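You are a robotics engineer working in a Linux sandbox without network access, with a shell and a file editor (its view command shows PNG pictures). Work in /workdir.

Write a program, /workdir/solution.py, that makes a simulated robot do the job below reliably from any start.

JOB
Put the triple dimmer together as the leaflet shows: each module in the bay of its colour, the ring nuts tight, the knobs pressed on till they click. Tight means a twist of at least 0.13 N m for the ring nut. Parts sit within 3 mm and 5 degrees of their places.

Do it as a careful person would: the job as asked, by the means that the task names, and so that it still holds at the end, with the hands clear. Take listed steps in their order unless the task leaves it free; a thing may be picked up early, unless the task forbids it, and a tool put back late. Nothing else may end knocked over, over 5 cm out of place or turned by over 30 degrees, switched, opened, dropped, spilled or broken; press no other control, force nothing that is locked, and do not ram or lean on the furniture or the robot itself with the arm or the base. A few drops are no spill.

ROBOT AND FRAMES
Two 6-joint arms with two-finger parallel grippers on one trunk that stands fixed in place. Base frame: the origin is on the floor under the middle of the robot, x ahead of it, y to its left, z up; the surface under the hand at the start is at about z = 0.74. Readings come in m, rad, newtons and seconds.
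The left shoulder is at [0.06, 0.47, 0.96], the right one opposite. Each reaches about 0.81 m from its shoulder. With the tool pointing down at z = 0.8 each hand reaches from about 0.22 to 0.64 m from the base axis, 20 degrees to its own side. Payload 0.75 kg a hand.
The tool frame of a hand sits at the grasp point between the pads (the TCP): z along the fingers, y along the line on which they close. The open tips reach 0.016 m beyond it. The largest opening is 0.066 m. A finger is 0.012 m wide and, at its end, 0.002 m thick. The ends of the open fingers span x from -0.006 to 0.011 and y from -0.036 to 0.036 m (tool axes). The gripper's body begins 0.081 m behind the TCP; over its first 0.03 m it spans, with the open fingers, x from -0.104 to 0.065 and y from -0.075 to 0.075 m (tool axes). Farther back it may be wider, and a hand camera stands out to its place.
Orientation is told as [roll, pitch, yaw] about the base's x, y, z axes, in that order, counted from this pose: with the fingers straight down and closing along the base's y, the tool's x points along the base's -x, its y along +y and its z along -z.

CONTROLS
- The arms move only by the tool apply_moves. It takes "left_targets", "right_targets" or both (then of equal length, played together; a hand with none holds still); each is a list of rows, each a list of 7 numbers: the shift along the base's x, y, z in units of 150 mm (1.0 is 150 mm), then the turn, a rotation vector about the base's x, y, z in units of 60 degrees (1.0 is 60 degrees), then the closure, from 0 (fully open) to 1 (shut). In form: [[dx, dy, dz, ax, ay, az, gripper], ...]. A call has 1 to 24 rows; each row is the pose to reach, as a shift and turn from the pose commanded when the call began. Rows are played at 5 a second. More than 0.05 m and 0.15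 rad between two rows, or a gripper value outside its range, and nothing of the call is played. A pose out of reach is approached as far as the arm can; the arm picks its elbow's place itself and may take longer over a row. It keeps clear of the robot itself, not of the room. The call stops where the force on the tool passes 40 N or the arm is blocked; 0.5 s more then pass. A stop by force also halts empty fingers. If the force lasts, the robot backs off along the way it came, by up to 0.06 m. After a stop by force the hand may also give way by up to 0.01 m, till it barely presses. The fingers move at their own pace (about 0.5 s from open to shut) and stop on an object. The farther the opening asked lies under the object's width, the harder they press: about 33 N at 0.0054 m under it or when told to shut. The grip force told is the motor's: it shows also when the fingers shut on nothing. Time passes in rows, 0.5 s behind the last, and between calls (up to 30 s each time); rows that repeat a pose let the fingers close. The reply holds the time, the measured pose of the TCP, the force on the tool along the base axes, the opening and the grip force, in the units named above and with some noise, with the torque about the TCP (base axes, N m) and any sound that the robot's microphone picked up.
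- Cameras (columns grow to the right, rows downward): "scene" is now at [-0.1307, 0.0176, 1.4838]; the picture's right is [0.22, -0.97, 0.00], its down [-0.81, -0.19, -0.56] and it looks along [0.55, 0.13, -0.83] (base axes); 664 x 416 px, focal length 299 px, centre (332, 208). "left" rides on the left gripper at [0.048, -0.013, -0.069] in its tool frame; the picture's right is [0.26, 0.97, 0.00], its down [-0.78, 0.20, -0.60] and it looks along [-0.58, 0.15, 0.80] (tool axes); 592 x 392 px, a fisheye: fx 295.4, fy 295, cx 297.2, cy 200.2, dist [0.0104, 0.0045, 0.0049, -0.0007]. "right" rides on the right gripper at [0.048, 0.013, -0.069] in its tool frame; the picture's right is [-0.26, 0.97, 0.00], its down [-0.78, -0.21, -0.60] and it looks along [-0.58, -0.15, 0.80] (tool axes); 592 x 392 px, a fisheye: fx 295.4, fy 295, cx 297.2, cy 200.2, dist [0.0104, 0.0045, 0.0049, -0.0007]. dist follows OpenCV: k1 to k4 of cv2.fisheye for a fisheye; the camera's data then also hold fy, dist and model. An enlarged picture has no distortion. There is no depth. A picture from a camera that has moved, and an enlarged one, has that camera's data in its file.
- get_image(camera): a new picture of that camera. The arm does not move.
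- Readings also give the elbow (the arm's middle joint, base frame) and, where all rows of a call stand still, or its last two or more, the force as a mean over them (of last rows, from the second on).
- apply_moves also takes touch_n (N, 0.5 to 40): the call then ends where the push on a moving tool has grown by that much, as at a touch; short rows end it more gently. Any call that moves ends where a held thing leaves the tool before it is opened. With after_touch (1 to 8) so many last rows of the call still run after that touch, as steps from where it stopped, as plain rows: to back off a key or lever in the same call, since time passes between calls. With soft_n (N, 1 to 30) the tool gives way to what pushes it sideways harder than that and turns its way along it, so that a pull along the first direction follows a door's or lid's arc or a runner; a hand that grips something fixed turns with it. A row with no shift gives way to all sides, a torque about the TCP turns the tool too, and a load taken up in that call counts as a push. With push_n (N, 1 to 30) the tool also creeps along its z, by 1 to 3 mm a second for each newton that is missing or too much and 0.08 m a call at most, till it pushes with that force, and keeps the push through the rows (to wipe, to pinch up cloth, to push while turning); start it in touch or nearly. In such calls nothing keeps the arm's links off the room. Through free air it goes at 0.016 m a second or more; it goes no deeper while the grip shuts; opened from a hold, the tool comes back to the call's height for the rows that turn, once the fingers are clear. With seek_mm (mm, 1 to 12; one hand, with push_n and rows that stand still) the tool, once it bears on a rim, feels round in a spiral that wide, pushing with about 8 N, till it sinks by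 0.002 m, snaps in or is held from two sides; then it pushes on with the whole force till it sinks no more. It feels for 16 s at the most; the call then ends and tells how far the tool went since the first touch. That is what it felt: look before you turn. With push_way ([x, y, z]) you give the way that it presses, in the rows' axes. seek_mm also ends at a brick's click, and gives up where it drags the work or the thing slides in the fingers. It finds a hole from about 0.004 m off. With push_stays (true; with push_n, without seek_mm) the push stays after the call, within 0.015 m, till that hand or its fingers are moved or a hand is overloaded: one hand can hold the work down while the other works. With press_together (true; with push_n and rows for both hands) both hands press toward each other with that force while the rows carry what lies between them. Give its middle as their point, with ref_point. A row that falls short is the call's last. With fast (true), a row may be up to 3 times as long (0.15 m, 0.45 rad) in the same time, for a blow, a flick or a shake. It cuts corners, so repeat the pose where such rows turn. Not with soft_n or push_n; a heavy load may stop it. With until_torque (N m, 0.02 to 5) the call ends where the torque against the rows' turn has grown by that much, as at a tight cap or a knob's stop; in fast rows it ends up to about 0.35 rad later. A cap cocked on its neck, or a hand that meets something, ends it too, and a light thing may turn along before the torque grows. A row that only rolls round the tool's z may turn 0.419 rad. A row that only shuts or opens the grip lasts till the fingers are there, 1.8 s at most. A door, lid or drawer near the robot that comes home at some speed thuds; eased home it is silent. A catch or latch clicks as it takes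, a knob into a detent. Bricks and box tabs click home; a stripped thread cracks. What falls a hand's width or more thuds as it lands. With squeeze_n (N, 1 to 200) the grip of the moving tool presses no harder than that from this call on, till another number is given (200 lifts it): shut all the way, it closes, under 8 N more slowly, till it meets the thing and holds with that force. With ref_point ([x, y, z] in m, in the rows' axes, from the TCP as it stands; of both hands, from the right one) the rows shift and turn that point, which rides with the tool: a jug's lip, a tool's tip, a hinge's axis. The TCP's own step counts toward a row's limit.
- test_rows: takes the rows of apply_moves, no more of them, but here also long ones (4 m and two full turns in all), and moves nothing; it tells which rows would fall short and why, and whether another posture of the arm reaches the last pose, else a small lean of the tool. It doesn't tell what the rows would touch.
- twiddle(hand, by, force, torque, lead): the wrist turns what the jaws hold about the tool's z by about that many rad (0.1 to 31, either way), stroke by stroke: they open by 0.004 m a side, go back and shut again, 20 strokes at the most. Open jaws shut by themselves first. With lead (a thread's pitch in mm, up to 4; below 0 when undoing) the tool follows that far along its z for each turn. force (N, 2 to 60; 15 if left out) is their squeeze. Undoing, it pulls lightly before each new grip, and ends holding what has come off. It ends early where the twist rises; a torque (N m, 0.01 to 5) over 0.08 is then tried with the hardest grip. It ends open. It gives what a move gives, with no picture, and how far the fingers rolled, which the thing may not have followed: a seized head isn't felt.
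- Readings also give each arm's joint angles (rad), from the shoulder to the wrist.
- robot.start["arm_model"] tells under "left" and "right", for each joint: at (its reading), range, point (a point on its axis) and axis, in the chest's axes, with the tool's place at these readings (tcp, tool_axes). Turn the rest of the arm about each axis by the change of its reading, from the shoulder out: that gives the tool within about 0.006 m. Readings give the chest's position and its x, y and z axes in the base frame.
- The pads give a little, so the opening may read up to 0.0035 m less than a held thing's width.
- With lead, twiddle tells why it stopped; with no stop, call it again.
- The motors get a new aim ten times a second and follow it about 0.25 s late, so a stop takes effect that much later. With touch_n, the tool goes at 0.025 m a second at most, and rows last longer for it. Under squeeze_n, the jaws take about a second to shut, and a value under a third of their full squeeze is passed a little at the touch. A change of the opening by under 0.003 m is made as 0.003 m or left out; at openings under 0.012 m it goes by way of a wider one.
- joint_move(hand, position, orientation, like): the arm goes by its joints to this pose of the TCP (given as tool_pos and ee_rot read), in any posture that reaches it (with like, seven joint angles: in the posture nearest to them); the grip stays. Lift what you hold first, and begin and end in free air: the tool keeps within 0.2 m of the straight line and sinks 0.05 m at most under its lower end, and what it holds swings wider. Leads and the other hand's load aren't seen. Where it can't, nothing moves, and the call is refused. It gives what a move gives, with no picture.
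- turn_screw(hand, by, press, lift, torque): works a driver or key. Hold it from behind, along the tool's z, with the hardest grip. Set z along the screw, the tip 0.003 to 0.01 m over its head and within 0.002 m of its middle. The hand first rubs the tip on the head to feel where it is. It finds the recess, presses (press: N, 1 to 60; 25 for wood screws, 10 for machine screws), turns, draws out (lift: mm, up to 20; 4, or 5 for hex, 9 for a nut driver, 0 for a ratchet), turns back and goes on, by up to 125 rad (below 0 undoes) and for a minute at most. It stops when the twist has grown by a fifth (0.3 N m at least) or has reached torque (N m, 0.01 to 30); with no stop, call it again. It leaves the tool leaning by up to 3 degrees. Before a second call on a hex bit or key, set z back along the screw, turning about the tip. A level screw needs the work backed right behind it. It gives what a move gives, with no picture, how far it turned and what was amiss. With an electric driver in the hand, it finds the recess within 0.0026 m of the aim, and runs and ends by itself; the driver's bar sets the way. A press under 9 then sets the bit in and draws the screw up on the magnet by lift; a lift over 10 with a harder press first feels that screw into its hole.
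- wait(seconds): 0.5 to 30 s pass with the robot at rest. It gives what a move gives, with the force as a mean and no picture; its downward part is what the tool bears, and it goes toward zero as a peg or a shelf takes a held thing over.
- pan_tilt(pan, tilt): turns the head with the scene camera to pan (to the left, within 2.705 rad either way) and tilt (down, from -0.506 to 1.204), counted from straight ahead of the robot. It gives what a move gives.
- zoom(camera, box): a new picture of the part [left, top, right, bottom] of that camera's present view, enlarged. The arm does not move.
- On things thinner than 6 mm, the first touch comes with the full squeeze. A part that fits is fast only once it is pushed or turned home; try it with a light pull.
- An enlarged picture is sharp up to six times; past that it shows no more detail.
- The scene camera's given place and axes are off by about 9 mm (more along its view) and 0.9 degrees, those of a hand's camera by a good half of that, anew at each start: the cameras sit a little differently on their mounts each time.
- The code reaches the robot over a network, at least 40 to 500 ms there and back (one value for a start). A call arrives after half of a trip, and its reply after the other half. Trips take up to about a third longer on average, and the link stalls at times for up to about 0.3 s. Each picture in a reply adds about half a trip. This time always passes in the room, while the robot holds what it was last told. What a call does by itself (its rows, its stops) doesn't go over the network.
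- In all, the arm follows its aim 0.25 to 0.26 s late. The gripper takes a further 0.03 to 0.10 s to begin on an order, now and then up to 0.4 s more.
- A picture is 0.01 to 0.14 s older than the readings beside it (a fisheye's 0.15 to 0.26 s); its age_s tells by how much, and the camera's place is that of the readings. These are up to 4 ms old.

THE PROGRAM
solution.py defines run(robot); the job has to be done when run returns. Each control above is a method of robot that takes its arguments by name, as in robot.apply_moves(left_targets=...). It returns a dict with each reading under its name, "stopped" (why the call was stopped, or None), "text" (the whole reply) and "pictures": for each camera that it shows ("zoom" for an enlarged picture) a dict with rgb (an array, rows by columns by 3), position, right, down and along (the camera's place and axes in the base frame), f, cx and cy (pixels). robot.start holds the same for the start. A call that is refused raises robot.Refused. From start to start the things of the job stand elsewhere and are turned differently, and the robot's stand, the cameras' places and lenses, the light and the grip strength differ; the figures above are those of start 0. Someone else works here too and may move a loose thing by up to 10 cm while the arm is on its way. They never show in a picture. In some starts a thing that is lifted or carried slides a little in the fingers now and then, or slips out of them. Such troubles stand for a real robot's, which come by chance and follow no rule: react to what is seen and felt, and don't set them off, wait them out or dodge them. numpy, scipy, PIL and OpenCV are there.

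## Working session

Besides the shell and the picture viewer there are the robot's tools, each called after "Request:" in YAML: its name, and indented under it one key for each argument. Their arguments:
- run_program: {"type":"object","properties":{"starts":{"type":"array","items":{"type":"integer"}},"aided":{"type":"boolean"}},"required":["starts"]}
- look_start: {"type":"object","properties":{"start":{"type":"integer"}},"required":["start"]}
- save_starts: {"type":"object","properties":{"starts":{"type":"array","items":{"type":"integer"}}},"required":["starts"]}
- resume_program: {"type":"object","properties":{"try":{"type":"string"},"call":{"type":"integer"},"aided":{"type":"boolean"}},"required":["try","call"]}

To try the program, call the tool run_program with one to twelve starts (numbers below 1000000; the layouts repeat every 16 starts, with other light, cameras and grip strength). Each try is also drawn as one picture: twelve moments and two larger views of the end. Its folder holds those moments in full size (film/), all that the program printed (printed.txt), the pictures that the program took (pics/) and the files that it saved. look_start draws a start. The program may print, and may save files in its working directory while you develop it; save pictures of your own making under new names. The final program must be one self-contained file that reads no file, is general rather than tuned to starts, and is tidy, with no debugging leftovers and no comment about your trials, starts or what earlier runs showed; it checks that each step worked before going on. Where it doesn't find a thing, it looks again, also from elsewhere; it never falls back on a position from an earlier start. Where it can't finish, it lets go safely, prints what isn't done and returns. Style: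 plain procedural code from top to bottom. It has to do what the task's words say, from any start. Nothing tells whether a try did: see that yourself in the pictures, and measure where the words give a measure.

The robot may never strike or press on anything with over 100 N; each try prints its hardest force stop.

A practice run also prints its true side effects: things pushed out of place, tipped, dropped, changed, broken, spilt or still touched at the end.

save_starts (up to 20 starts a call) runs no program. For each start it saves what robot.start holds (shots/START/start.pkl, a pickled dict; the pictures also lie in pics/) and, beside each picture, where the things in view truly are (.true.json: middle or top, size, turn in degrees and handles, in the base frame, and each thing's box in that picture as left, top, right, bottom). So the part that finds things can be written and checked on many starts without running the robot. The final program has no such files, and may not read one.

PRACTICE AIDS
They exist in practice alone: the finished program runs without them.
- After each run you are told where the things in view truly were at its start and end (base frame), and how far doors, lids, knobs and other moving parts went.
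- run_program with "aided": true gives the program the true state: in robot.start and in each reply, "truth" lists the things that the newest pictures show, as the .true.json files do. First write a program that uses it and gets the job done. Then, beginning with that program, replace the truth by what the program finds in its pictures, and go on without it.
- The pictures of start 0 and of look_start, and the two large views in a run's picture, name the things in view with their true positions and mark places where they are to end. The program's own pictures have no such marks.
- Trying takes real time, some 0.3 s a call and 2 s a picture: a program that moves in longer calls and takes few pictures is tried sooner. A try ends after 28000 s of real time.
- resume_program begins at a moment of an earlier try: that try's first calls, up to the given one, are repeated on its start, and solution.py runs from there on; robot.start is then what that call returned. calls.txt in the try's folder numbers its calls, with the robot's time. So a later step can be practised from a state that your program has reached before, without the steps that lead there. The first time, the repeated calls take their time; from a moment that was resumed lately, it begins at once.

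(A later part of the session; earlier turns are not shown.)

View /workdir/tmp/sheet2.png

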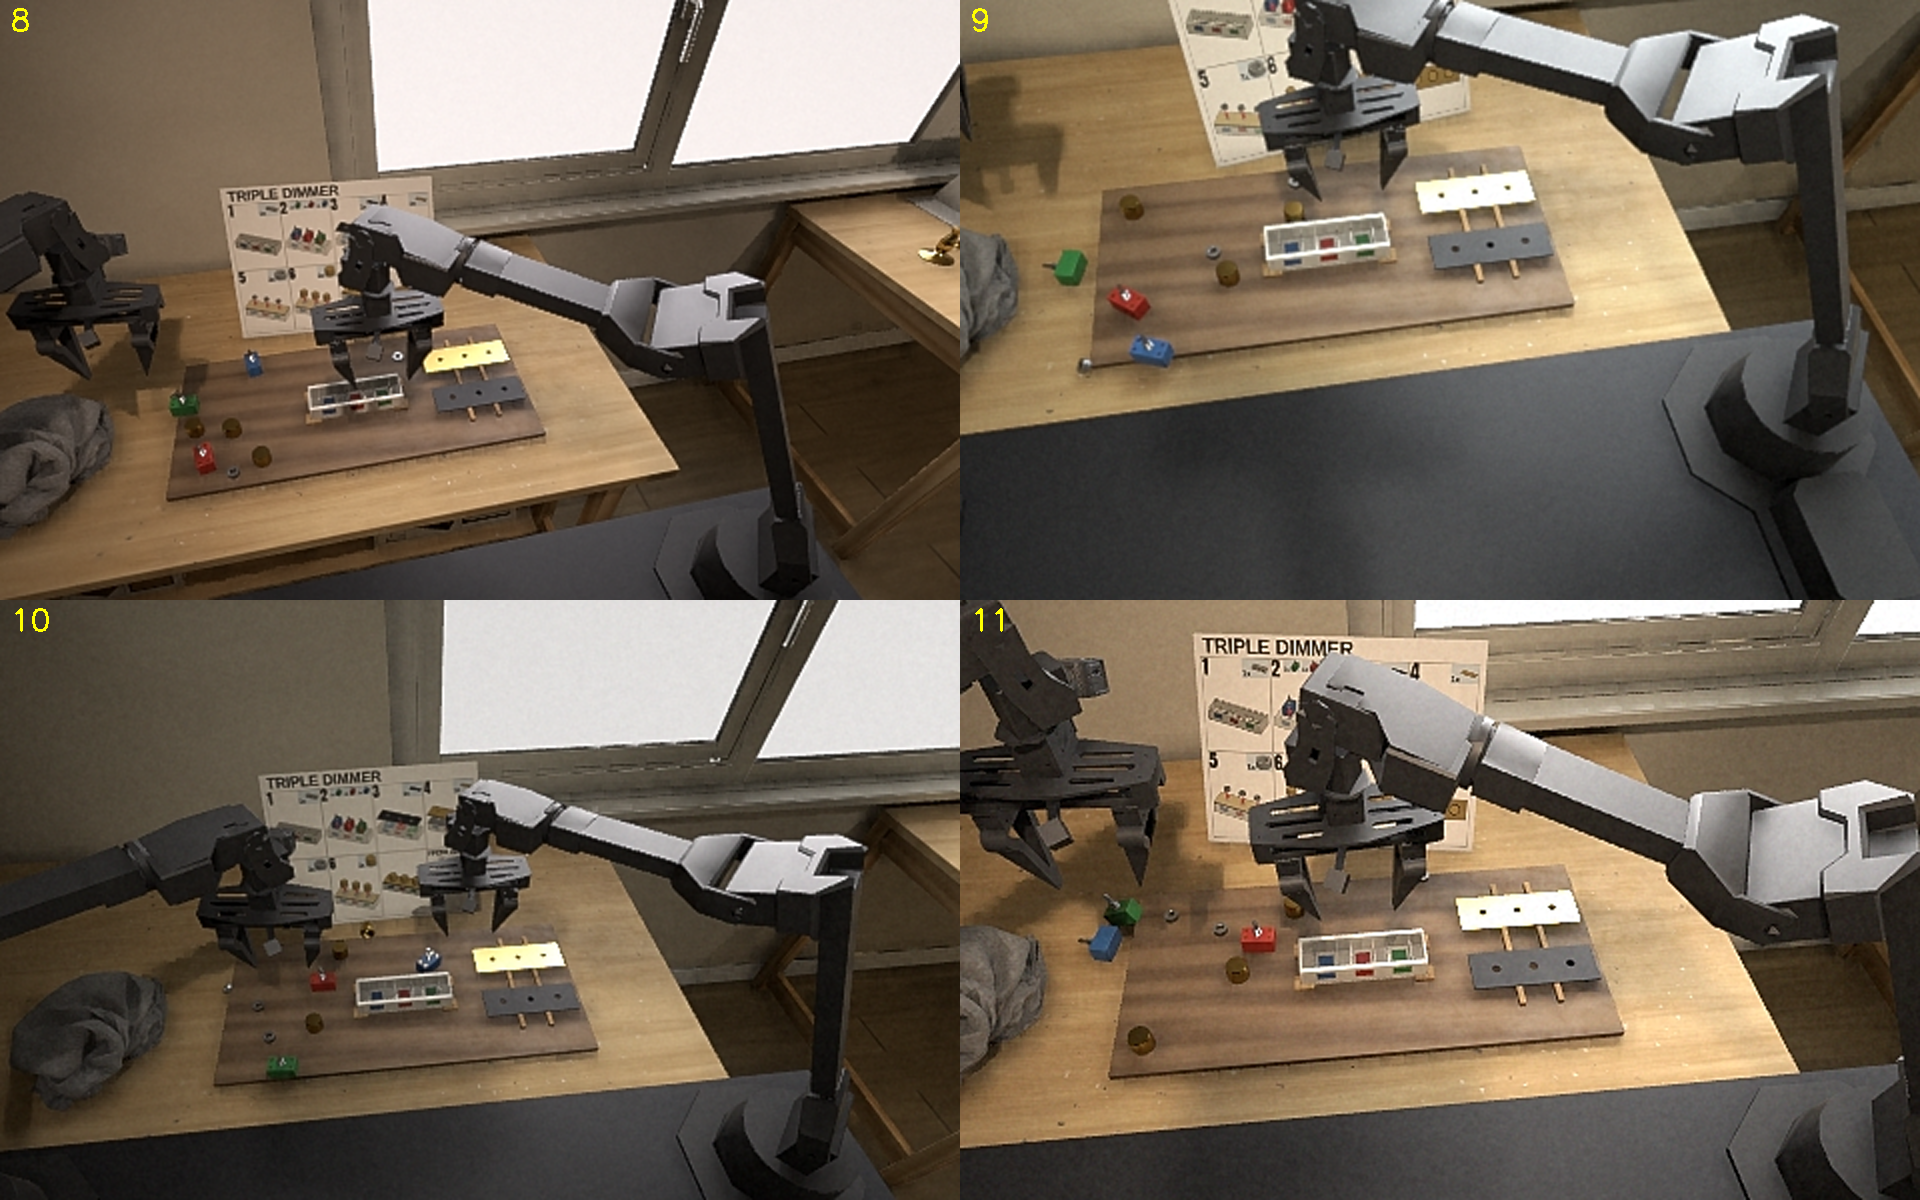

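```bash
cd /workdir; cat > solution.py <<'E'
import numpy as np, cv2, time, os, pickle
from scipy.spatial.transform import Rotation as Rot
def run(robot):
    print(os.getcwd(), os.listdir('.'), os.path.exists('/workdir/tmp'))
    print([m for m in dir(robot) if not m.startswith('_')])
    t=time.time()
    r=robot.apply_moves(right_targets=[[0,-0.3*k,0,0,0,0,0] for k in range(1,7)], left_targets=[[0,0.1*k,0,0,0,0,0] for k in range(1,7)])
    print(time.time()-t, r['text'], list(r.keys()), list(r['pictures'].keys()))
    t=time.time()
    r=robot.zoom(camera='scene', box=[365,50,545,180])
    print(time.time()-t, r['text'], list(r.keys()), {a:(b if a!='rgb' else b.shape) for a,b in r['pictures']['zoom'].items()})
    for box in ([375,55,460,115],[450,65,540,125],[365,105,450,165],[440,115,530,175],[350,170,435,225],[435,180,515,245]):
        r=robot.zoom(camera='scene', box=box)
    r=robot.apply_moves(right_targets=[[0.06*k,0.33*k,-0.13*k,0,0,0,0] for k in range(1,7)])
    print(r['text'])
    t=time.time()
    r=robot.get_image(camera='right')
    print(time.time()-t, r['text'])
    r=robot.zoom(camera='right', box=[200,20,450,190])
    print(r['text'],{a:(b if a!='rgb' else b.shape) for a,b in r['pictures']['zoom'].items()})
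    r=robot.wait(seconds=0.5)
    print(r['text'], r.keys())
    print(r.get('truth'))
E
```

```text
(no output)
```

Request:
run_program:
  starts: [0]
  aided: true

```text
start 0: the program crashed; ended at 3 s after 9 calls; force stops 0; side effects: none; picture: runs/002_start0/film.png
truly, at the start (base frame, m): blue dimmer module middle [0.246, 0.187, 0.753], turned 3.0 degrees; red dimmer module middle [0.543, 0.08, 0.778], turned -127.0 degrees; green dimmer module middle [0.498, 0.312, 0.773], turned -27.0 degrees; insulating shield middle [0.395, -0.255, 0.762], turned -90.0 degrees; brass face plate middle [0.495, -0.255, 0.762], turned -90.0 degrees; ring nut middle [0.551, -0.001, 0.756], turned -134.0 degrees; ring nut middle [0.445, 0.132, 0.756], turned -15.0 degrees; ring nut middle [0.575, 0.283, 0.756], turned -86.0 degrees; brass knob middle [0.497, 0.163, 0.764], turned -170.0 degrees; brass knob middle [0.622, 0.22, 0.754], turned -90.0 degrees; brass knob middle [0.369, 0.254, 0.764], turned -150.0 degrees; dimmer housing middle [0.43, -0.03, 0.767], turned -90.0 degrees; dimmer board middle [0.44, -0.03, 0.75], turned -90.0 degrees; grey t-shirt middle [0.403, 0.498, 0.781], its own corners (two of the hem, then the upper outer ends) [[0.534, 0.497, 0.743], [0.387, 0.474, 0.742], [0.5, 0.602, 0.741], [0.488, 0.431, 0.741]], the middle of its top edge [0.273, 0.523, 0.747], 13% lying open; leaflet middle [0.732, -0.145, 0.873], turned -92.0 degrees
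truly, at the end (base frame, m): blue dimmer module middle [0.246, 0.187, 0.753], turned 3.0 degrees; red dimmer module middle [0.543, 0.08, 0.778], turned -127.0 degrees; green dimmer module middle [0.498, 0.312, 0.773], turned -27.0 degrees; insulating shield middle [0.395, -0.255, 0.762], turned -90.0 degrees; brass face plate middle [0.495, -0.255, 0.762], turned -90.0 degrees; ring nut middle [0.551, -0.001, 0.756], turned -134.0 degrees; ring nut middle [0.445, 0.132, 0.756], turned -15.0 degrees; ring nut middle [0.575, 0.283, 0.756], turned -86.0 degrees; brass knob middle [0.497, 0.163, 0.764], turned -170.0 degrees; brass knob middle [0.622, 0.22, 0.754], turned -90.0 degrees; brass knob middle [0.369, 0.254, 0.764], turned -150.0 degrees; grey t-shirt middle [0.403, 0.498, 0.781], its own corners (two of the hem, then the upper outer ends) [[0.534, 0.497, 0.743], [0.387, 0.474, 0.742], [0.5, 0.602, 0.741], [0.488, 0.431, 0.741]], the middle of its top edge [0.273, 0.523, 0.747], 13% lying open; dimmer housing middle [0.43, -0.03, 0.767], turned -90.0 degrees; dimmer board middle [0.44, -0.03, 0.75], turned -90.0 degrees
, 'printed.txt', 'pics'] True
['Refused', 'start']
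2.8874640464782715 time_s: 1.9
left_tool_pos: [0.3357, 0.3412, 1.0589]
left_ee_rot: [0.005, 0.017, 0.0]
left_contact_force: [4.6, -2.1, 2.5]
left_torque: [0.08, 0.04, 0.0]
left_grip_width: 0.0659
left_gripper_force: 0.1
left_joint angles: [0.435, -0.169, 0.0, 1.763, 0.003, 1.566, 0.435]
left_elbow: [0.0679, 0.466, 1.2661]
right_tool_pos: [0.3464, -0.3508, 1.0134]
right_ee_rot: [-0.005, 0.017, 0.002]
right_contact_force: [4.5, 1.0, 1.1]
right_torque: [-0.09, 0.12, -0.03]
right_grip_width: 0.0659
right_gripper_force: 0.0
right_joint angles: [0.393, -0.136, 0.0, 1.881, 0.002, 1.415, 0.391]
right_elbow: [0.0769, -0.4631, 1.265]
left joints allow a turn about the tool's z of: [3.491, -2.618]
right joints allow a turn about the tool's z of: [2.618, -3.316]
chest position: [0.0001, 0.0001, 0.9601]
chest axes: [[1.0, 0.0, 0.0], [0.0, 1.0, 0.0], [0.0, 0.0, 1.0]]
head pan, tilt: [0.227, 0.977] ['stopped', 'text', 'time_s', 'left_tool_pos', 'left_ee_rot', 'left_contact_force', 'left_torque', 'left_grip_width', 'left_gripper_force', 'left_joint angles', 'left_elbow', 'right_tool_pos', 'right_ee_rot', 'right_contact_force', 'right_torque', 'right_grip_width', 'right_gripper_force', 'right_joint angles', 'right_elbow', "left joints allow a turn about the tool's z of", "right joints allow a turn about the tool's z of", 'chest position', 'chest axes', 'head pan, tilt', 'truth', 'pictures'] []
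1.2756080627441406 3.20 times; it has an f, cx and cy of its own ['stopped', 'text', '3.20 times; it has an f, cx and cy of its own', 'truth', 'pictures'] {'position': array([-0.1307,  0.0176,  1.4838]), 'right': array([ 0.2248, -0.9744,  0.    ]), 'down': array([-0.8076, -0.1863, -0.5595]), 'along': array([ 0.5452,  0.1258, -0.8288]), 'f': 956.9, 'cx': -61.6, 'cy': 505.6, 'age_s': 0.042, 'rgb': (416, 664, 3)}
Traceback (most recent call last):
  File "solution.py", line 14, in run
    r=robot.apply_moves(right_targets=[[0.06*k,0.33*k,-0.13*k,0,0,0,0] for k in range(1,7)])
Refused: row 1 steps farther than a row can; nothing moved
```

```bash
cd /workdir; ls runs/002_start0 runs/002_start0/pics; cat runs/002_start0/calls.txt | cut -c1-200; cat > tmp/mont.py <<'E'
import sys,cv2,numpy as np
# usage: mont.py out cols scale files...
out=sys.argv[1]; cols=int(sys.argv[2]); sc=float(sys.argv[3]); fs=sys.argv[4:]
ims=[cv2.imread(f) for f in fs]
h=max(i.shape[0] for i in ims); w=max(i.shape[1] for i in ims)
rows=(len(ims)+cols-1)//cols
M=np.zeros((rows*h,cols*w,3),np.uint8)
for k,(i,f) in enumerate(zip(ims,fs)):
    i=i.copy(); cv2.putText(i,f.split('/')[-1][:-4],(4,16),0,0.55,(0,255,255),1)
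    M[k//cols*h:k//cols*h+i.shape[0],k%cols*w:k%cols*w+i.shape[1]]=i
if sc!=1: M=cv2.resize(M,None,fx=sc,fy=sc,interpolation=cv2.INTER_AREA if sc<1 else cv2.INTER_CUBIC)
cv2.imwrite(out,M)
E
python3 tmp/mont.py tmp/m.png 2 1 $(ls runs/002_start0/pics/*zoom*.png | tail -6)
```

```text
runs/002_start0:
calls.txt
film
film.png
pics
printed.txt
solution.py

runs/002_start0/pics:
000_left.json
000_left.png
000_right.json
000_right.png
000_scene.json
000_scene.png
002_zoom.json
002_zoom.png
003_zoom.json
003_zoom.png
004_zoom.json
004_zoom.png
005_zoom.json
005_zoom.png
006_zoom.json
006_zoom.png
007_zoom.json
007_zoom.png
008_zoom.json
008_zoom.png
1 1.9 s apply_moves
2 2.0 s zoom
3 2.2 s zoom
4 2.4 s zoom
5 2.6 s zoom
6 2.8 s zoom
7 3.0 s zoom
8 3.2 s zoom
```

View /workdir/tmp/m.png

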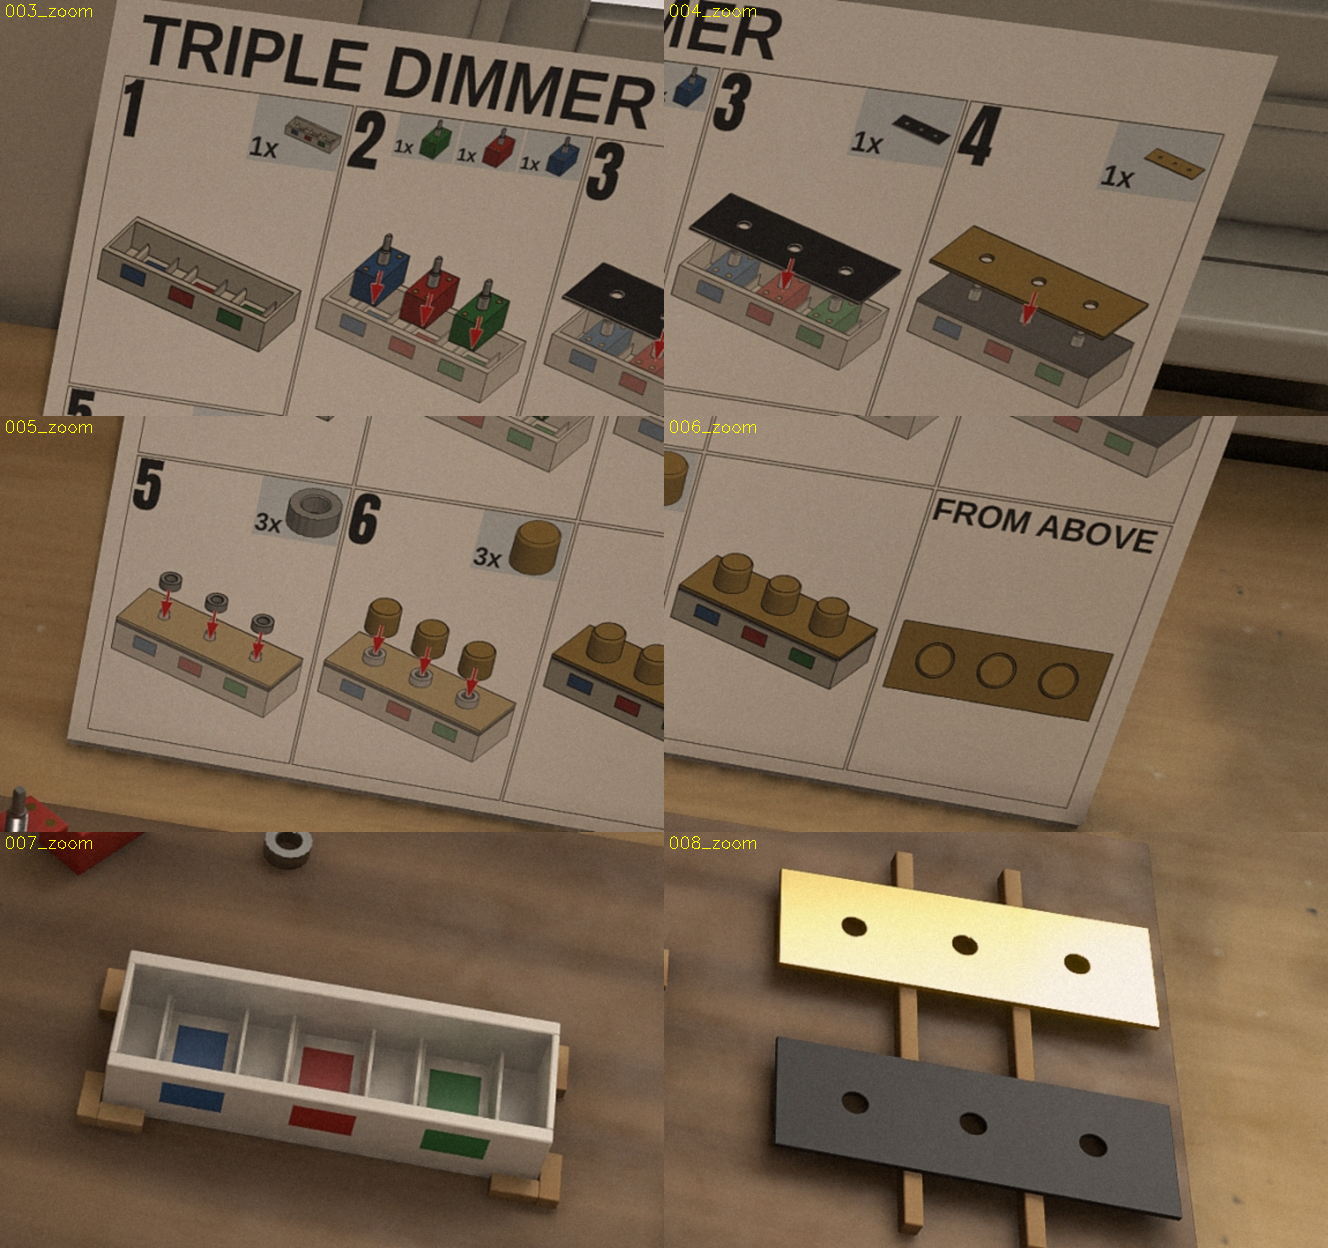

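```bash
cd /workdir; mkdir -p dev; cat > dev/rb.py <<'E'
import numpy as np, cv2, time, os, pickle
from scipy.spatial.transform import Rotation as Rot
np.set_printoptions(precision=4, suppress=True, linewidth=170)
R0=np.diag([-1.,1.,-1.])
S={}
def init(robot):
    S['robot']=robot; S['r']=robot.start; S['log']=[]; S['grip']={'left':0.,'right':0.}
def call(name,**k):
    r=getattr(S['robot'],name)(**k)
    if 'left_tool_pos' in r: S['r']=r
    return r
def pose(h):
    r=S['r']; return np.array(r[h+'_tool_pos']), Rot.from_euler('xyz',r[h+'_ee_rot']).as_matrix()@R0
def rv(v): return Rot.from_rotvec(v).as_matrix()
def ori(yaw=0,tilt=0):
    return rv([0,0,np.radians(yaw)])@rv([0,np.radians(tilt),0])@R0
def shift(h,d,w=(0,0,0),grip=None,step=0.04,hold=0,**k):
    d=np.array(d,float); w=np.array(w,float)
    if grip is not None: S['grip'][h]=grip
    n=int(max(1,np.ceil(np.linalg.norm(d)/step),np.ceil(np.linalg.norm(w)/0.14)))
    m=int(np.ceil(n/22)); n=int(np.ceil(n/m))
    for j in range(m):
        rows=[list(d/m*i/n/0.15)+list(w/m*i/n/(np.pi/3))+[S['grip'][h]] for i in range(1,n+1)]
        rows+= [rows[-1]]*hold
        r=call('apply_moves',**{h+'_targets':rows},**k)
        if r['stopped']: print('STOPPED',r['stopped']); break
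    return r
def goto(h,p,R,n=1,**k):
    for i in range(n):
        p0,Rc=pose(h)
        r=shift(h,np.array(p)-p0,Rot.from_matrix(R@Rc.T).as_rotvec(),**k)
    return r
def snap(cam,box=None,tag=''):
    r=call('get_image',camera=cam) if box is None else call('zoom',camera=cam,box=[int(b) for b in box])
    p=r['pictures'][cam if box is None else 'zoom']
    S['log'].append(dict(cam=cam,box=box,tag=tag,pic=p,read={k:v for k,v in S['r'].items() if k not in('pictures','text','truth')},truth=r.get('truth')))
    pickle.dump(S['log'],open('log.pkl','wb'))
    return p
def proj(p,X):
    X=np.atleast_2d(X)-p['position']; c=X@np.array([p['right'],p['down'],p['along']]).T
    if p.get('model')=='fisheye':
        r=np.hypot(c[:,0],c[:,1]); t=np.arctan2(r,c[:,2]); k=p['dist']
        td=t*(1+k[0]*t**2+k[1]*t**4+k[2]*t**6+k[3]*t**8)/np.maximum(r,1e-9)
        return np.c_[p['cx']+p['f']*c[:,0]*td,p['cy']+p['fy']*c[:,1]*td]
    return np.c_[p['cx']+p['f']*c[:,0]/c[:,2],p['cy']+p['f']*c[:,1]/c[:,2]]
def thing(name,k=0):
    return [t for t in S['robot'].start['truth'] if t['name']==name][k]
E
cat > solution.py <<'E'
import sys; sys.path.insert(0,'/workdir/dev')
from rb import *
def look(h,X,half=60,tag=''):
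    p=snap(h,tag=tag); u=proj(p,X)[0]
    b=[max(0,u[0]-half*1.5),max(0,u[1]-half),min(592,u[0]+half*1.5),min(392,u[1]+half)]
    z=snap(h,b,tag=tag); print(tag,u,{a:(b if a!='rgb' else b.shape) for a,b in z.items()})
def run(robot):
    init(robot)
    print(type(robot.start['truth']), str(robot.start['truth'])[:300])
    goto('right',[0.42,-0.03,0.86],ori(0),n=2); print(pose('right'))
    look('right',[0.43,-0.03,0.77],130,'housing')
    goto('right',[0.47,-0.03,0.86],ori(0,20),n=2); print(pose('right'))
    look('right',[0.43,-0.03,0.77],130,'housing')
    goto('right',[0.36,-0.3,1.0],ori(0))
    goto('left',[0.50,0.163,0.82],ori(0),n=2); print(pose('left'))
    look('left',[0.497,0.163,0.764],70,'knob')
    goto('left',[0.445,0.132,0.80],ori(0),n=2); print(pose('left'))
    look('left',[0.445,0.132,0.756],60,'nut')
    shift('left',[0,0,0.05])
    goto('left',[0.52,0.08,0.84],ori(0),n=2); print(pose('left'))
    look('left',[0.543,0.08,0.778],90,'red')
    goto('left',[0.57,0.22,0.84],ori(0),n=1); print(pose('left'))
    goto('left',[0.60,0.22,0.80],ori(0),n=1); print(pose('left'))
    look('left',[0.622,0.22,0.754],60,'knob lying')
    shift('left',[0,0,0.05])
    goto('left',[0.246,0.187,0.83],ori(0),n=2); print(pose('left'))
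    look('left',[0.246,0.187,0.753],80,'blue lying')
    shift('left',[0,0,0.05],grip=1.0,hold=3)
    snap('left')
    for b in ([0,0,332,208],):
        pass
    p=snap('scene'); u=proj(p,pose('left')[0]+[0,0,0.05])[0]
    snap('scene',[u[0]-90,u[1]-56,u[0]+90,u[1]+56])
E
```

```text
(no output)
```

Request:
run_program:
  starts: [0]
  aided: true

```text
start 0: the program ran to its end; ended at 27 s after 35 calls; force stops 0; side effects: none; picture: runs/003_start0/film.png
truly, at the start (base frame, m): blue dimmer module middle [0.246, 0.187, 0.753], turned 3.0 degrees; red dimmer module middle [0.543, 0.08, 0.778], turned -127.0 degrees; green dimmer module middle [0.498, 0.312, 0.773], turned -27.0 degrees; insulating shield middle [0.395, -0.255, 0.762], turned -90.0 degrees; brass face plate middle [0.495, -0.255, 0.762], turned -90.0 degrees; ring nut middle [0.551, -0.001, 0.756], turned -134.0 degrees; ring nut middle [0.445, 0.132, 0.756], turned -15.0 degrees; ring nut middle [0.575, 0.283, 0.756], turned -86.0 degrees; brass knob middle [0.497, 0.163, 0.764], turned -170.0 degrees; brass knob middle [0.622, 0.22, 0.754], turned -90.0 degrees; brass knob middle [0.369, 0.254, 0.764], turned -150.0 degrees; dimmer housing middle [0.43, -0.03, 0.767], turned -90.0 degrees; dimmer board middle [0.44, -0.03, 0.75], turned -90.0 degrees; grey t-shirt middle [0.403, 0.498, 0.781], its own corners (two of the hem, then the upper outer ends) [[0.534, 0.497, 0.743], [0.387, 0.474, 0.742], [0.5, 0.602, 0.741], [0.488, 0.431, 0.741]], the middle of its top edge [0.273, 0.523, 0.747], 13% lying open; leaflet middle [0.732, -0.145, 0.873], turned -92.0 degrees
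truly, at the end (base frame, m): blue dimmer module middle [0.246, 0.187, 0.753], turned 3.0 degrees; red dimmer module middle [0.543, 0.08, 0.778], turned -127.0 degrees; green dimmer module middle [0.498, 0.312, 0.773], turned -27.0 degrees; insulating shield middle [0.395, -0.255, 0.762], turned -90.0 degrees; brass face plate middle [0.495, -0.255, 0.762], turned -90.0 degrees; ring nut middle [0.551, -0.001, 0.756], turned -134.0 degrees; ring nut middle [0.445, 0.132, 0.756], turned -15.0 degrees; ring nut middle [0.575, 0.283, 0.756], turned -86.0 degrees; brass knob middle [0.497, 0.163, 0.764], turned -170.0 degrees; brass knob middle [0.622, 0.22, 0.754], turned -90.0 degrees; dimmer housing middle [0.43, -0.03, 0.767], turned -90.0 degrees; dimmer board middle [0.44, -0.03, 0.75], turned -90.0 degrees; grey t-shirt middle [0.403, 0.498, 0.781], its own corners (two of the hem, then the upper outer ends) [[0.534, 0.497, 0.743], [0.387, 0.474, 0.742], [0.5, 0.602, 0.741], [0.488, 0.431, 0.741]], the middle of its top edge [0.273, 0.523, 0.747], 13% lying open; leaflet middle [0.732, -0.145, 0.873], turned -92.0 degrees
osition': array([ 0.3981, -0.0157,  0.9211]), 'right': array([ 0.2535,  0.9663, -0.0449]), 'down': array([ 0.8483, -0.1997,  0.4904]), 'along': array([ 0.465 , -0.1624, -0.8703]), 'f': 315.0, 'cx': 291.9, 'cy': 421.0, 'age_s': 0.196, 'rgb': (592, 592, 3)}
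(array([0.5024, 0.1615, 0.8186]), array([[-1.   ,  0.   ,  0.004],
       [-0.   ,  1.   , -0.002],
       [-0.004, -0.002, -1.   ]]))
knob [304.6061 115.795 ] {'position': array([0.4535, 0.1482, 0.8872]), 'right': array([-0.2568,  0.9665, -0.0009]), 'down': array([0.7738, 0.2061, 0.5989]), 'along': array([ 0.579 ,  0.1531, -0.8008]), 'f': 722.5, 'cx': 274.8, 'cy': 534.8, 'age_s': 0.197, 'rgb': (592, 592, 3)}
(array([0.447 , 0.1313, 0.7989]), array([[-1.   ,  0.002,  0.   ],
       [ 0.002,  1.   ,  0.002],
       [-0.   ,  0.002, -1.   ]]))
nut [300.4639 132.846 ] {'position': array([0.398 , 0.1182, 0.8675]), 'right': array([-0.2552,  0.9668,  0.0046]), 'down': array([0.777 , 0.2023, 0.596 ]), 'along': array([ 0.5753,  0.1557, -0.803 ]), 'f': 882.2, 'cx': 285.9, 'cy': 519.5, 'age_s': 0.2, 'rgb': (592, 592, 3)}
(array([0.5226, 0.0783, 0.849 ]), array([[-0.9997, -0.0014,  0.025 ],
       [-0.002 ,  0.9997, -0.0249],
       [-0.025 , -0.025 , -0.9994]]))
red [289.7584 154.8285] {'position': array([0.471 , 0.0673, 0.9119]), 'right': array([-0.2583,  0.9659, -0.0149]), 'down': array([0.7676, 0.2145, 0.604 ]), 'along': array([ 0.5866,  0.1446, -0.7969]), 'f': 557.5, 'cx': 316.6, 'cy': 401.5, 'age_s': 0.192, 'rgb': (592, 592, 3)}
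(array([0.5665, 0.2235, 0.8212]), array([[-0.9992, -0.008 , -0.0402],
       [-0.009 ,  0.9997,  0.0236],
       [ 0.04  ,  0.024 , -0.9989]]))
(array([0.6036, 0.2179, 0.8151]), array([[-0.9996,  0.0074,  0.0259],
       [ 0.007 ,  0.9999, -0.0142],
       [-0.026 , -0.014 , -0.9996]]))
knob lying [295.5588 151.0395] {'position': array([0.5537, 0.2057, 0.8826]), 'right': array([-0.2509,  0.9678, -0.0194]), 'down': array([0.7599, 0.2094, 0.6155]), 'along': array([ 0.5997,  0.1397, -0.7879]), 'f': 899.0, 'cx': 303.5, 'cy': 458.9, 'age_s': 0.184, 'rgb': (592, 592, 3)}
(array([0.2459, 0.184 , 0.8376]), array([[-0.9999, -0.0058,  0.0121],
       [-0.006 ,  0.9999, -0.0139],
       [-0.012 , -0.014 , -0.9998]]))
blue lying [306.5345 105.6232] {'position': array([0.1965, 0.1713, 0.9054]), 'right': array([-0.2597,  0.9655, -0.0183]), 'down': array([0.7667, 0.2177, 0.6039]), 'along': array([ 0.5871,  0.1428, -0.7968]), 'f': 604.0, 'cx': 271.3, 'cy': 529.8, 'age_s': 0.206, 'rgb': (592, 592, 3)}
```

```bash
cd /workdir; head -c 2500 runs/003_start0/printed.txt; ls runs/003_start0/pics/*.png | xargs -n1 basename | tr '\n' ' '; python3 tmp/mont.py tmp/m.png 3 1 $(ls runs/003_start0/pics/*zoom*.png | sed -n '1p;3,7p')
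```

```text
<class 'list'> [{'name': 'blue dimmer module', 'centre': [0.246, 0.187, 0.753], 'size': [0.026, 0.044, 0.053], 'yaw': 3.0, 'tilt': 90, 'foot_top_z': [0.74, 0.766]}, {'name': 'red dimmer module', 'centre': [0.543, 0.08, 0.778], 'size': [0.026, 0.044, 0.053], 'yaw': -127.0, 'tilt': 0, 'foot_top_z': [0.752, 0.805]}, 
(array([ 0.4218, -0.0295,  0.86  ]), array([[-1.    ,  0.002 ,  0.005 ],
       [ 0.002 ,  1.    ,  0.009 ],
       [-0.005 ,  0.009 , -0.9999]]))
housing [297.6703 113.76  ] {'position': array([ 0.3738, -0.017 ,  0.9288]), 'right': array([0.2566, 0.9664, 0.0109]), 'down': array([ 0.7728, -0.2119,  0.5983]), 'along': array([ 0.5805, -0.1451, -0.8012]), 'f': 315.1, 'cx': 296.2, 'cy': 421.2, 'age_s': 0.22, 'rgb': (592, 592, 3)}
(array([ 0.4363, -0.0295,  0.8467]), array([[-0.9912,  0.0001, -0.1326],
       [ 0.002 ,  0.9999, -0.0137],
       [ 0.1326, -0.0139, -0.9911]]))
housing [299.2356 114.8998] {'position': array([ 0.3981, -0.0157,  0.9211]), 'right': array([ 0.2535,  0.9663, -0.0449]), 'down': array([ 0.8483, -0.1997,  0.4904]), 'along': array([ 0.465 , -0.1624, -0.8703]), 'f': 315.0, 'cx': 291.9, 'cy': 421.0, 'age_s': 0.196, 'rgb': (592, 592, 3)}
(array([0.5024, 0.1615, 0.8186]), array([[-1.   ,  0.   ,  0.004],
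       [-0.   ,  1.   , -0.002],
       [-0.004, -0.002, -1.   ]]))
knob [304.6061 115.795 ] {'position': array([0.4535, 0.1482, 0.8872]), 'right': array([-0.2568,  0.9665, -0.0009]), 'down': array([0.7738, 0.2061, 0.5989]), 'along': array([ 0.579 ,  0.1531, -0.8008]), 'f': 722.5, 'cx': 274.8, 'cy': 534.8, 'age_s': 0.197, 'rgb': (592, 592, 3)}
(array([0.447 , 0.1313, 0.7989]), array([[-1.   ,  0.002,  0.   ],
       [ 0.002,  1.   ,  0.002],
       [-0.   ,  0.002, -1.   ]]))
nut [300.4639 132.846 ] {'position': array([0.398 , 0.1182, 0.8675]), 'right': array([-0.2552,  0.9668,  0.0046]), 'down': array([0.777 , 0.2023, 0.596 ]), 'along': array([ 0.5753,  0.1557, -0.803 ]), 'f': 882.2, 'cx': 285.9, 'cy': 519.5, 'age_s': 0.2, 'rgb': (592, 592, 3)}
(array([0.5226, 0.0783, 0.849 ]), array([[-0.9997, -0.0014,  0.025 ],
       [-0.002 ,  0.9997, -0.0249],
       [-0.025 , -0.025 , -0.9994]]))
red [289.7584 154.8285] {'position': array([0.471 , 0.0673, 0.9119]), 'right': array([-0.2583,  0.9659, -0.0149]), 'down': array([0.7676, 0.2145, 0.604 ]), 'along': array([ 0.5866,  0.1446, -0.7969]), 'f': 557.5, 'cx': 316.6, 'cy': 401.5, 'age_s': 0.192, 'rgb': (592, 592, 3)}
(array([0.5665, 0.2235, 0.8212]), array([[-0.9992, -0.008 , -0.0402],
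      000_left.png 000_right.png 000_scene.png 003_right.png 004_zoom.png 007_right.png 008_zoom.png 014_left.png 015_zoom.png 018_left.png 019_zoom.png 024_left.png 025_zoom.png 028_left.png 029_zoom.png 034_left.png 035_zoom.png 037_left.png 038_scene.png 039_zoom.png 
```

View /workdir/tmp/m.png

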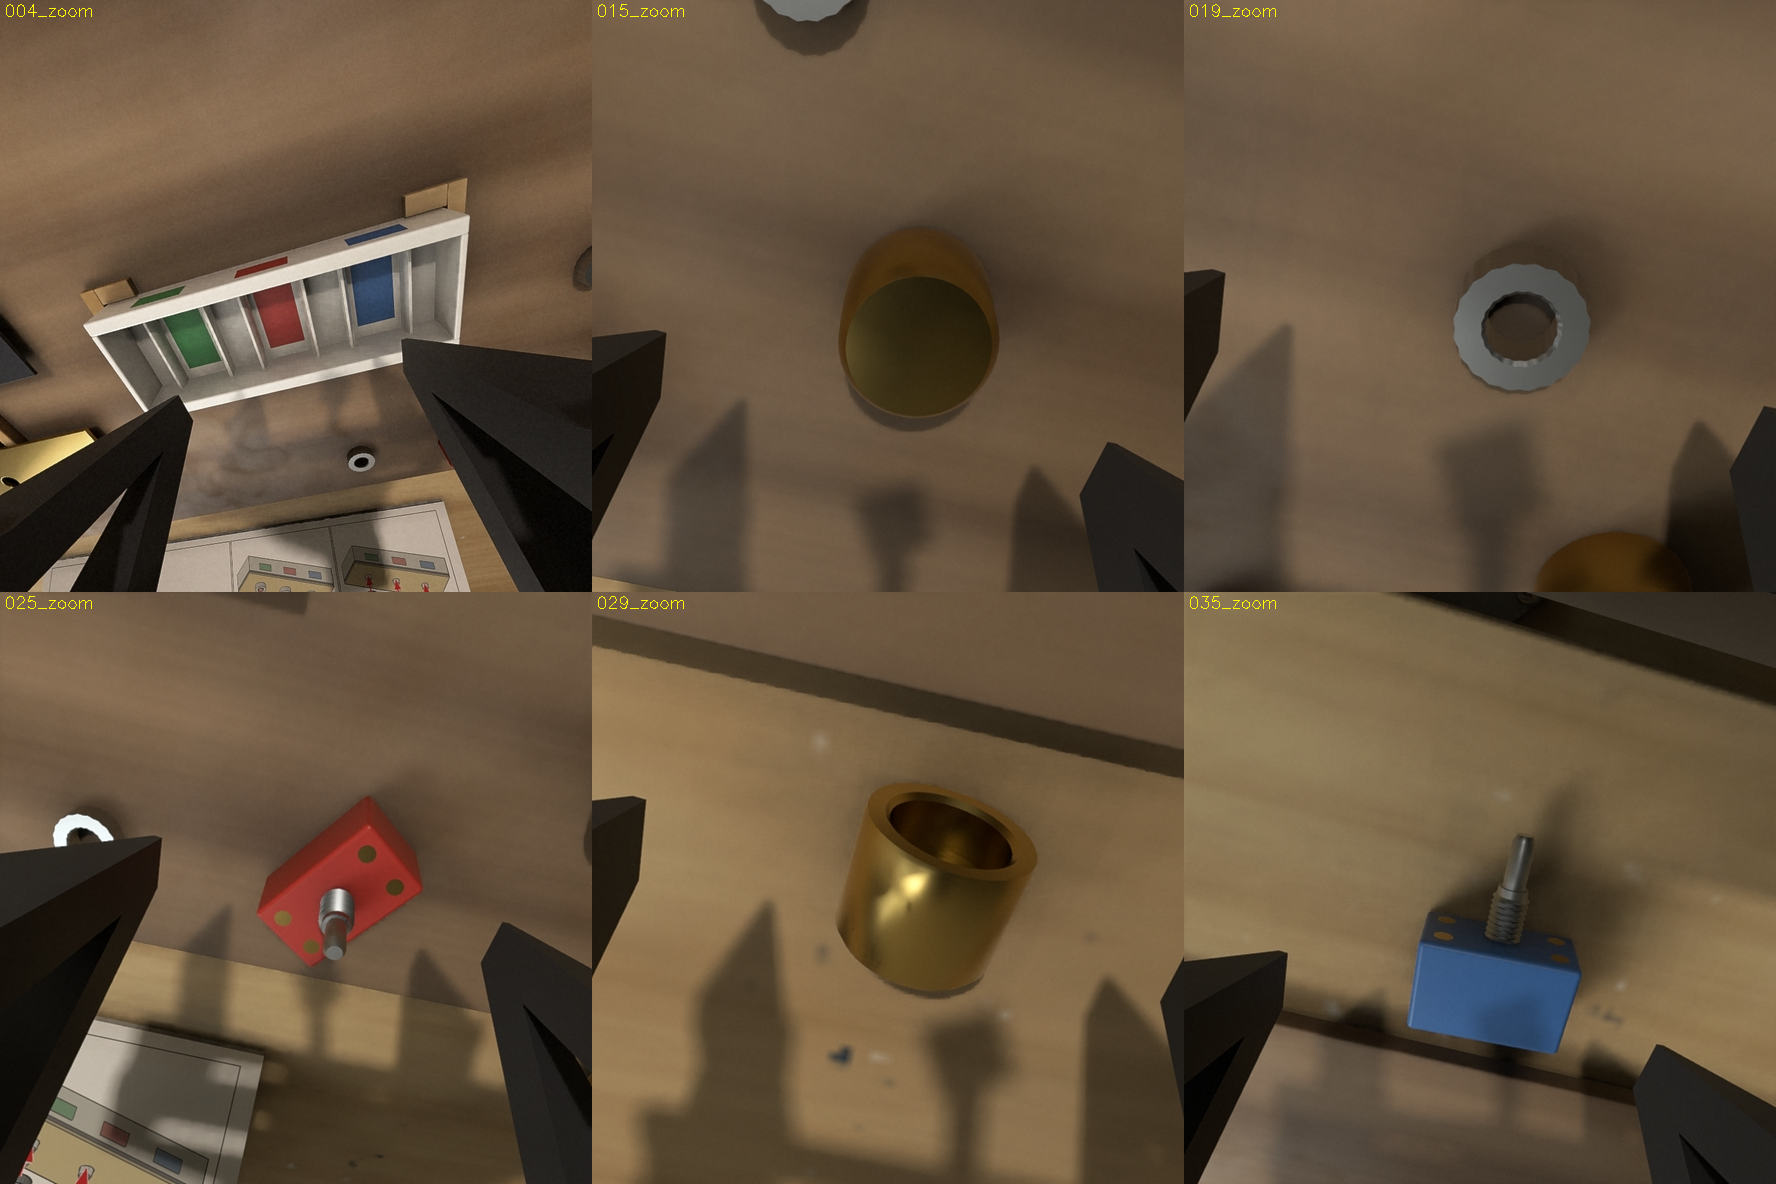

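```bash
cd /workdir; cat > tmp/reach.py <<'E'
import pickle,json,numpy as np
np.set_printoptions(precision=3,suppress=True,linewidth=170)
for s in range(16):
    d=pickle.load(open(f'shots/{s}/start.pkl','rb'))
    seen={}
    for c in ['scene','left','right']:
        for t in json.load(open(f'shots/{s}/pics/000_{c}.true.json'))['things']:
            seen[(t['name'],tuple(t['centre']))]=t
    H=[t for t in seen.values() if t['name']=='dimmer housing'][0]['centre']
    sh={h:np.array(d['arm_model'][h]['point'][1])+d['chest position'] for h in('left','right')}
    print(s,'chest',d['chest position'],sh['left'],H,'L',np.array([np.hypot(H[0]-sh['left'][0],H[1]+k*.048-sh['left'][1]) for k in(1,0,-1)]),'R',np.array([np.hypot(H[0]-sh['right'][0],H[1]+k*.048-sh['right'][1]) for k in(1,0,-1)]), d['head pan, tilt'], d['pictures']['scene']['position'], d['pictures']['scene']['f'],d['pictures']['left']['f'], d['pictures']['left']['rgb'].shape)
    print('     ',' '.join('%s:%.2f/%.2f'%(t['name'].split()[-1][:3],np.hypot(t['centre'][0]-.06,t['centre'][1]-.47),np.hypot(t['centre'][0]-.06,t['centre'][1]+.47)) for t in seen.values() if t['name'].split()[-1] in('module','nut','knob','plate')))
E
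python3 tmp/reach.py; python3 tmp/mont.py tmp/m.png 2 1 runs/003_start0/pics/037_left.png runs/003_start0/pics/039_zoom.png runs/003_start0/pics/003_right.png runs/003_start0/pics/038_scene.png
```

```text
0 chest [0.0001, 0.0001, 0.9601] [0.06 0.47 0.96] [0.43, -0.03, 0.767] L [0.584 0.622 0.661] R [0.612 0.575 0.539] [0.227, 0.977] [-0.131  0.018  1.484] 299.0 295.4 (392, 592, 3)
      mod:0.34/0.68 mod:0.62/0.73 mod:0.47/0.90 pla:0.85/0.49 nut:0.68/0.68 nut:0.51/0.71 nut:0.55/0.91 kno:0.53/0.77 kno:0.62/0.89 kno:0.38/0.79
1 chest [-0.0001, -0.0001, 0.96] [0.06 0.47 0.96] [0.43, 0.02, 0.767] L [0.546 0.583 0.62 ] R [0.653 0.614 0.577] [0.216, 0.768] [-0.118  0.019  1.502] 335.2 295.4 (392, 592, 3)
      mod:0.58/0.93 mod:0.40/0.80 mod:0.63/0.76 pla:0.80/0.51 nut:0.54/0.94 nut:0.45/0.70 nut:0.59/0.81 kno:0.48/0.75 kno:0.69/0.72 kno:0.63/0.44
2 chest [-0.0001, 0.0, 0.96] [0.06 0.47 0.96] [0.48, 0.02, 0.767] L [0.581 0.616 0.652] R [0.683 0.645 0.61 ] [-0.033, 0.716] [-0.113 -0.003  1.506] 269.1 295.4 (392, 592, 3)
      mod:0.59/0.91 mod:0.50/0.84 mod:0.65/0.75 pla:0.83/0.55 nut:0.34/0.88 nut:0.69/0.66 nut:0.49/0.76 kno:0.46/0.72 kno:0.45/0.95 kno:0.37/0.75
3 chest [-0.0, 0.0002, 0.9601] [0.06 0.47 0.96] [0.43, -0.03, 0.767] L [0.584 0.622 0.661] R [0.612 0.575 0.539] [0.119, 0.874] [-0.122  0.01   1.492] 277.5 295.4 (392, 592, 3)
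      mod:0.45/0.62 mod:0.56/0.69 mod:0.47/0.92 pla:0.85/0.49 nut:0.57/0.87 nut:0.69/0.71 nut:0.62/0.78 kno:0.63/0.73 kno:0.27/0.86 kno:0.58/0.79
4 chest [0.0001, 0.0, 0.96] [0.06 0.47 0.96] [0.43, -0.03, 0.767] L [0.584 0.622 0.661] R [0.612 0.575 0.539] [0.026, 0.937] [-0.126  0.002  1.487] 324.1 295.4 (392, 592, 3)
      mod:0.45/0.68 mod:0.53/0.71 mod:0.52/0.88 pla:0.85/0.49 nut:0.44/0.85 nut:0.48/0.80 nut:0.30/0.81 kno:0.34/0.75 kno:0.41/0.66 kno:0.64/0.69
5 chest [-0.0, -0.0001, 0.96] [0.06 0.47 0.96] [0.43, -0.03, 0.767] L [0.584 0.622 0.661] R [0.612 0.575 0.539] [-0.333, 0.883] [-0.127 -0.028  1.492] 271.5 295.4 (392, 592, 3)
      mod:0.38/0.70 mod:0.73/0.64 mod:0.56/0.89 pla:0.85/0.49 nut:0.52/0.75 nut:0.59/0.79 nut:0.64/0.74 kno:0.48/0.74 kno:0.69/0.69 kno:0.41/0.62
6 chest [0.0001, -0.0, 0.9599] [0.06 0.47 0.96] [0.53, 0.02, 0.767] L [0.618 0.651 0.685] R [0.714 0.679 0.645] [0.059, 1.026] [-0.133  0.004  1.48 ] 287.6 295.4 (392, 592, 3)
      mod:0.64/0.89 mod:0.74/0.82 mod:0.53/1.00 pla:0.86/0.60 nut:0.53/0.81 kno:0.38/0.77 kno:0.56/0.90 kno:0.55/0.77
7 chest [0.0, 0.0001, 0.9599] [0.06 0.47 0.96] [0.43, -0.03, 0.767] L [0.584 0.622 0.661] R [0.612 0.575 0.539] [0.178, 0.998] [-0.132  0.014  1.482] 274.0 295.4 (392, 592, 3)
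      mod:0.63/0.67 mod:0.52/0.67 mod:0.42/0.65 pla:0.85/0.49 nut:0.38/0.79 nut:0.37/0.74 kno:0.53/0.80 kno:0.69/0.62 kno:0.63/0.75
8 chest [0.0001, 0.0001, 0.96] [0.06 0.47 0.96] [0.53, -0.03, 0.767] L [0.652 0.686 0.722] R [0.677 0.644 0.612] [-0.206, 0.789] [-0.119 -0.018  1.5  ] 263.7 295.4 (392, 592, 3)
      mod:0.67/0.86 mod:0.45/0.80 mod:0.55/0.90 pla:0.90/0.58 nut:0.46/0.75 nut:0.58/0.95 nut:0.82/0.66 kno:0.51/0.86 kno:0.52/0.80 kno:0.50/0.71
9 chest [-0.0, -0.0001, 0.9599] [0.06 0.47 0.96] [0.43, -0.03, 0.767] L [0.584 0.622 0.661] R [0.612 0.575 0.539] [-0.147, 1.072] [-0.137 -0.01   1.477] 323.1 295.4 (392, 592, 3)
      mod:0.35/0.72 mod:0.39/0.77 mod:0.41/0.90 pla:0.85/0.49 nut:0.29/0.80 nut:0.51/0.71 nut:0.68/0.69 kno:0.53/0.86 kno:0.63/0.65 kno:0.50/0.67
10 chest [0.0001, 0.0, 0.96] [0.06 0.47 0.96] [0.43, -0.03, 0.767] L [0.584 0.622 0.661] R [0.612 0.575 0.539] [-0.103, 0.848] [-0.121 -0.009  1.494] 253.3 295.4 (392, 592, 3)
      mod:0.70/0.58 mod:0.54/0.72 mod:0.38/0.69 pla:0.85/0.49 nut:0.46/0.88 nut:0.44/0.80 nut:0.41/0.74 kno:0.70/0.74 kno:0.62/0.74 kno:0.47/0.68
11 chest [-0.0001, -0.0001, 0.9602] [0.06 0.47 0.96] [0.43, -0.03, 0.767] L [0.584 0.622 0.661] R [0.613 0.575 0.539] [-0.082, 0.935] [-0.126 -0.007  1.487] 334.6 295.4 (392, 592, 3)
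      mod:0.46/0.92 mod:0.55/0.71 mod:0.51/0.92 pla:0.85/0.49 nut:0.53/0.85 nut:0.54/0.78 nut:0.80/0.62 kno:0.49/0.71 kno:0.63/0.71 kno:0.35/0.77
12 chest [-0.0001, -0.0, 0.9599] [0.06 0.47 0.96] [0.43, -0.03, 0.767] L [0.584 0.622 0.661] R [0.612 0.575 0.539] [-0.297, 0.995] [-0.133 -0.022  1.482] 296.5 295.4 (392, 592, 3)
      mod:0.32/0.70 mod:0.57/0.88 mod:0.26/0.77 pla:0.85/0.49 nut:0.60/0.70 nut:0.70/0.62 nut:0.55/0.93 kno:0.45/0.62 kno:0.61/0.83 kno:0.45/0.76
13 chest [-0.0, -0.0001, 0.9599] [0.06 0.47 0.96] [0.38, 0.02, 0.767] L [0.514 0.552 0.592] R [0.626 0.585 0.546] [0.023, 0.737] [-0.114  0.002  1.505] 257.7 295.4 (392, 592, 3)
      mod:0.54/0.83 mod:0.48/0.98 mod:0.56/0.69 pla:0.78/0.47 nut:0.54/0.74 kno:0.41/0.69 kno:0.37/0.84 kno:0.62/0.60
14 chest [0.0001, -0.0001, 0.9601] [0.06 0.47 0.96] [0.43, -0.03, 0.767] L [0.584 0.622 0.661] R [0.612 0.575 0.539] [-0.23, 0.803] [-0.12  -0.021  1.498] 306.8 295.4 (392, 592, 3)
      mod:0.68/0.66 mod:0.59/0.75 mod:0.56/0.84 pla:0.85/0.49 nut:0.50/0.79 nut:0.64/0.78 nut:0.63/0.71 kno:0.55/0.71 kno:0.41/0.81 kno:0.32/0.78
15 chest [-0.0001, -0.0001, 0.9601] [0.06 0.47 0.96] [0.43, -0.03, 0.767] L [0.584 0.622 0.661] R [0.613 0.575 0.539] [0.021, 1.031] [-0.133  0.002  1.48 ] 290.7 295.4 (392, 592, 3)
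      mod:0.53/0.70 mod:0.64/0.75 mod:0.26/0.84 pla:0.85/0.49 nut:0.49/0.74 nut:0.55/0.92 nut:0.34/0.73 kno:0.39/0.75 kno:0.59/0.82 kno:0.65/0.65
```

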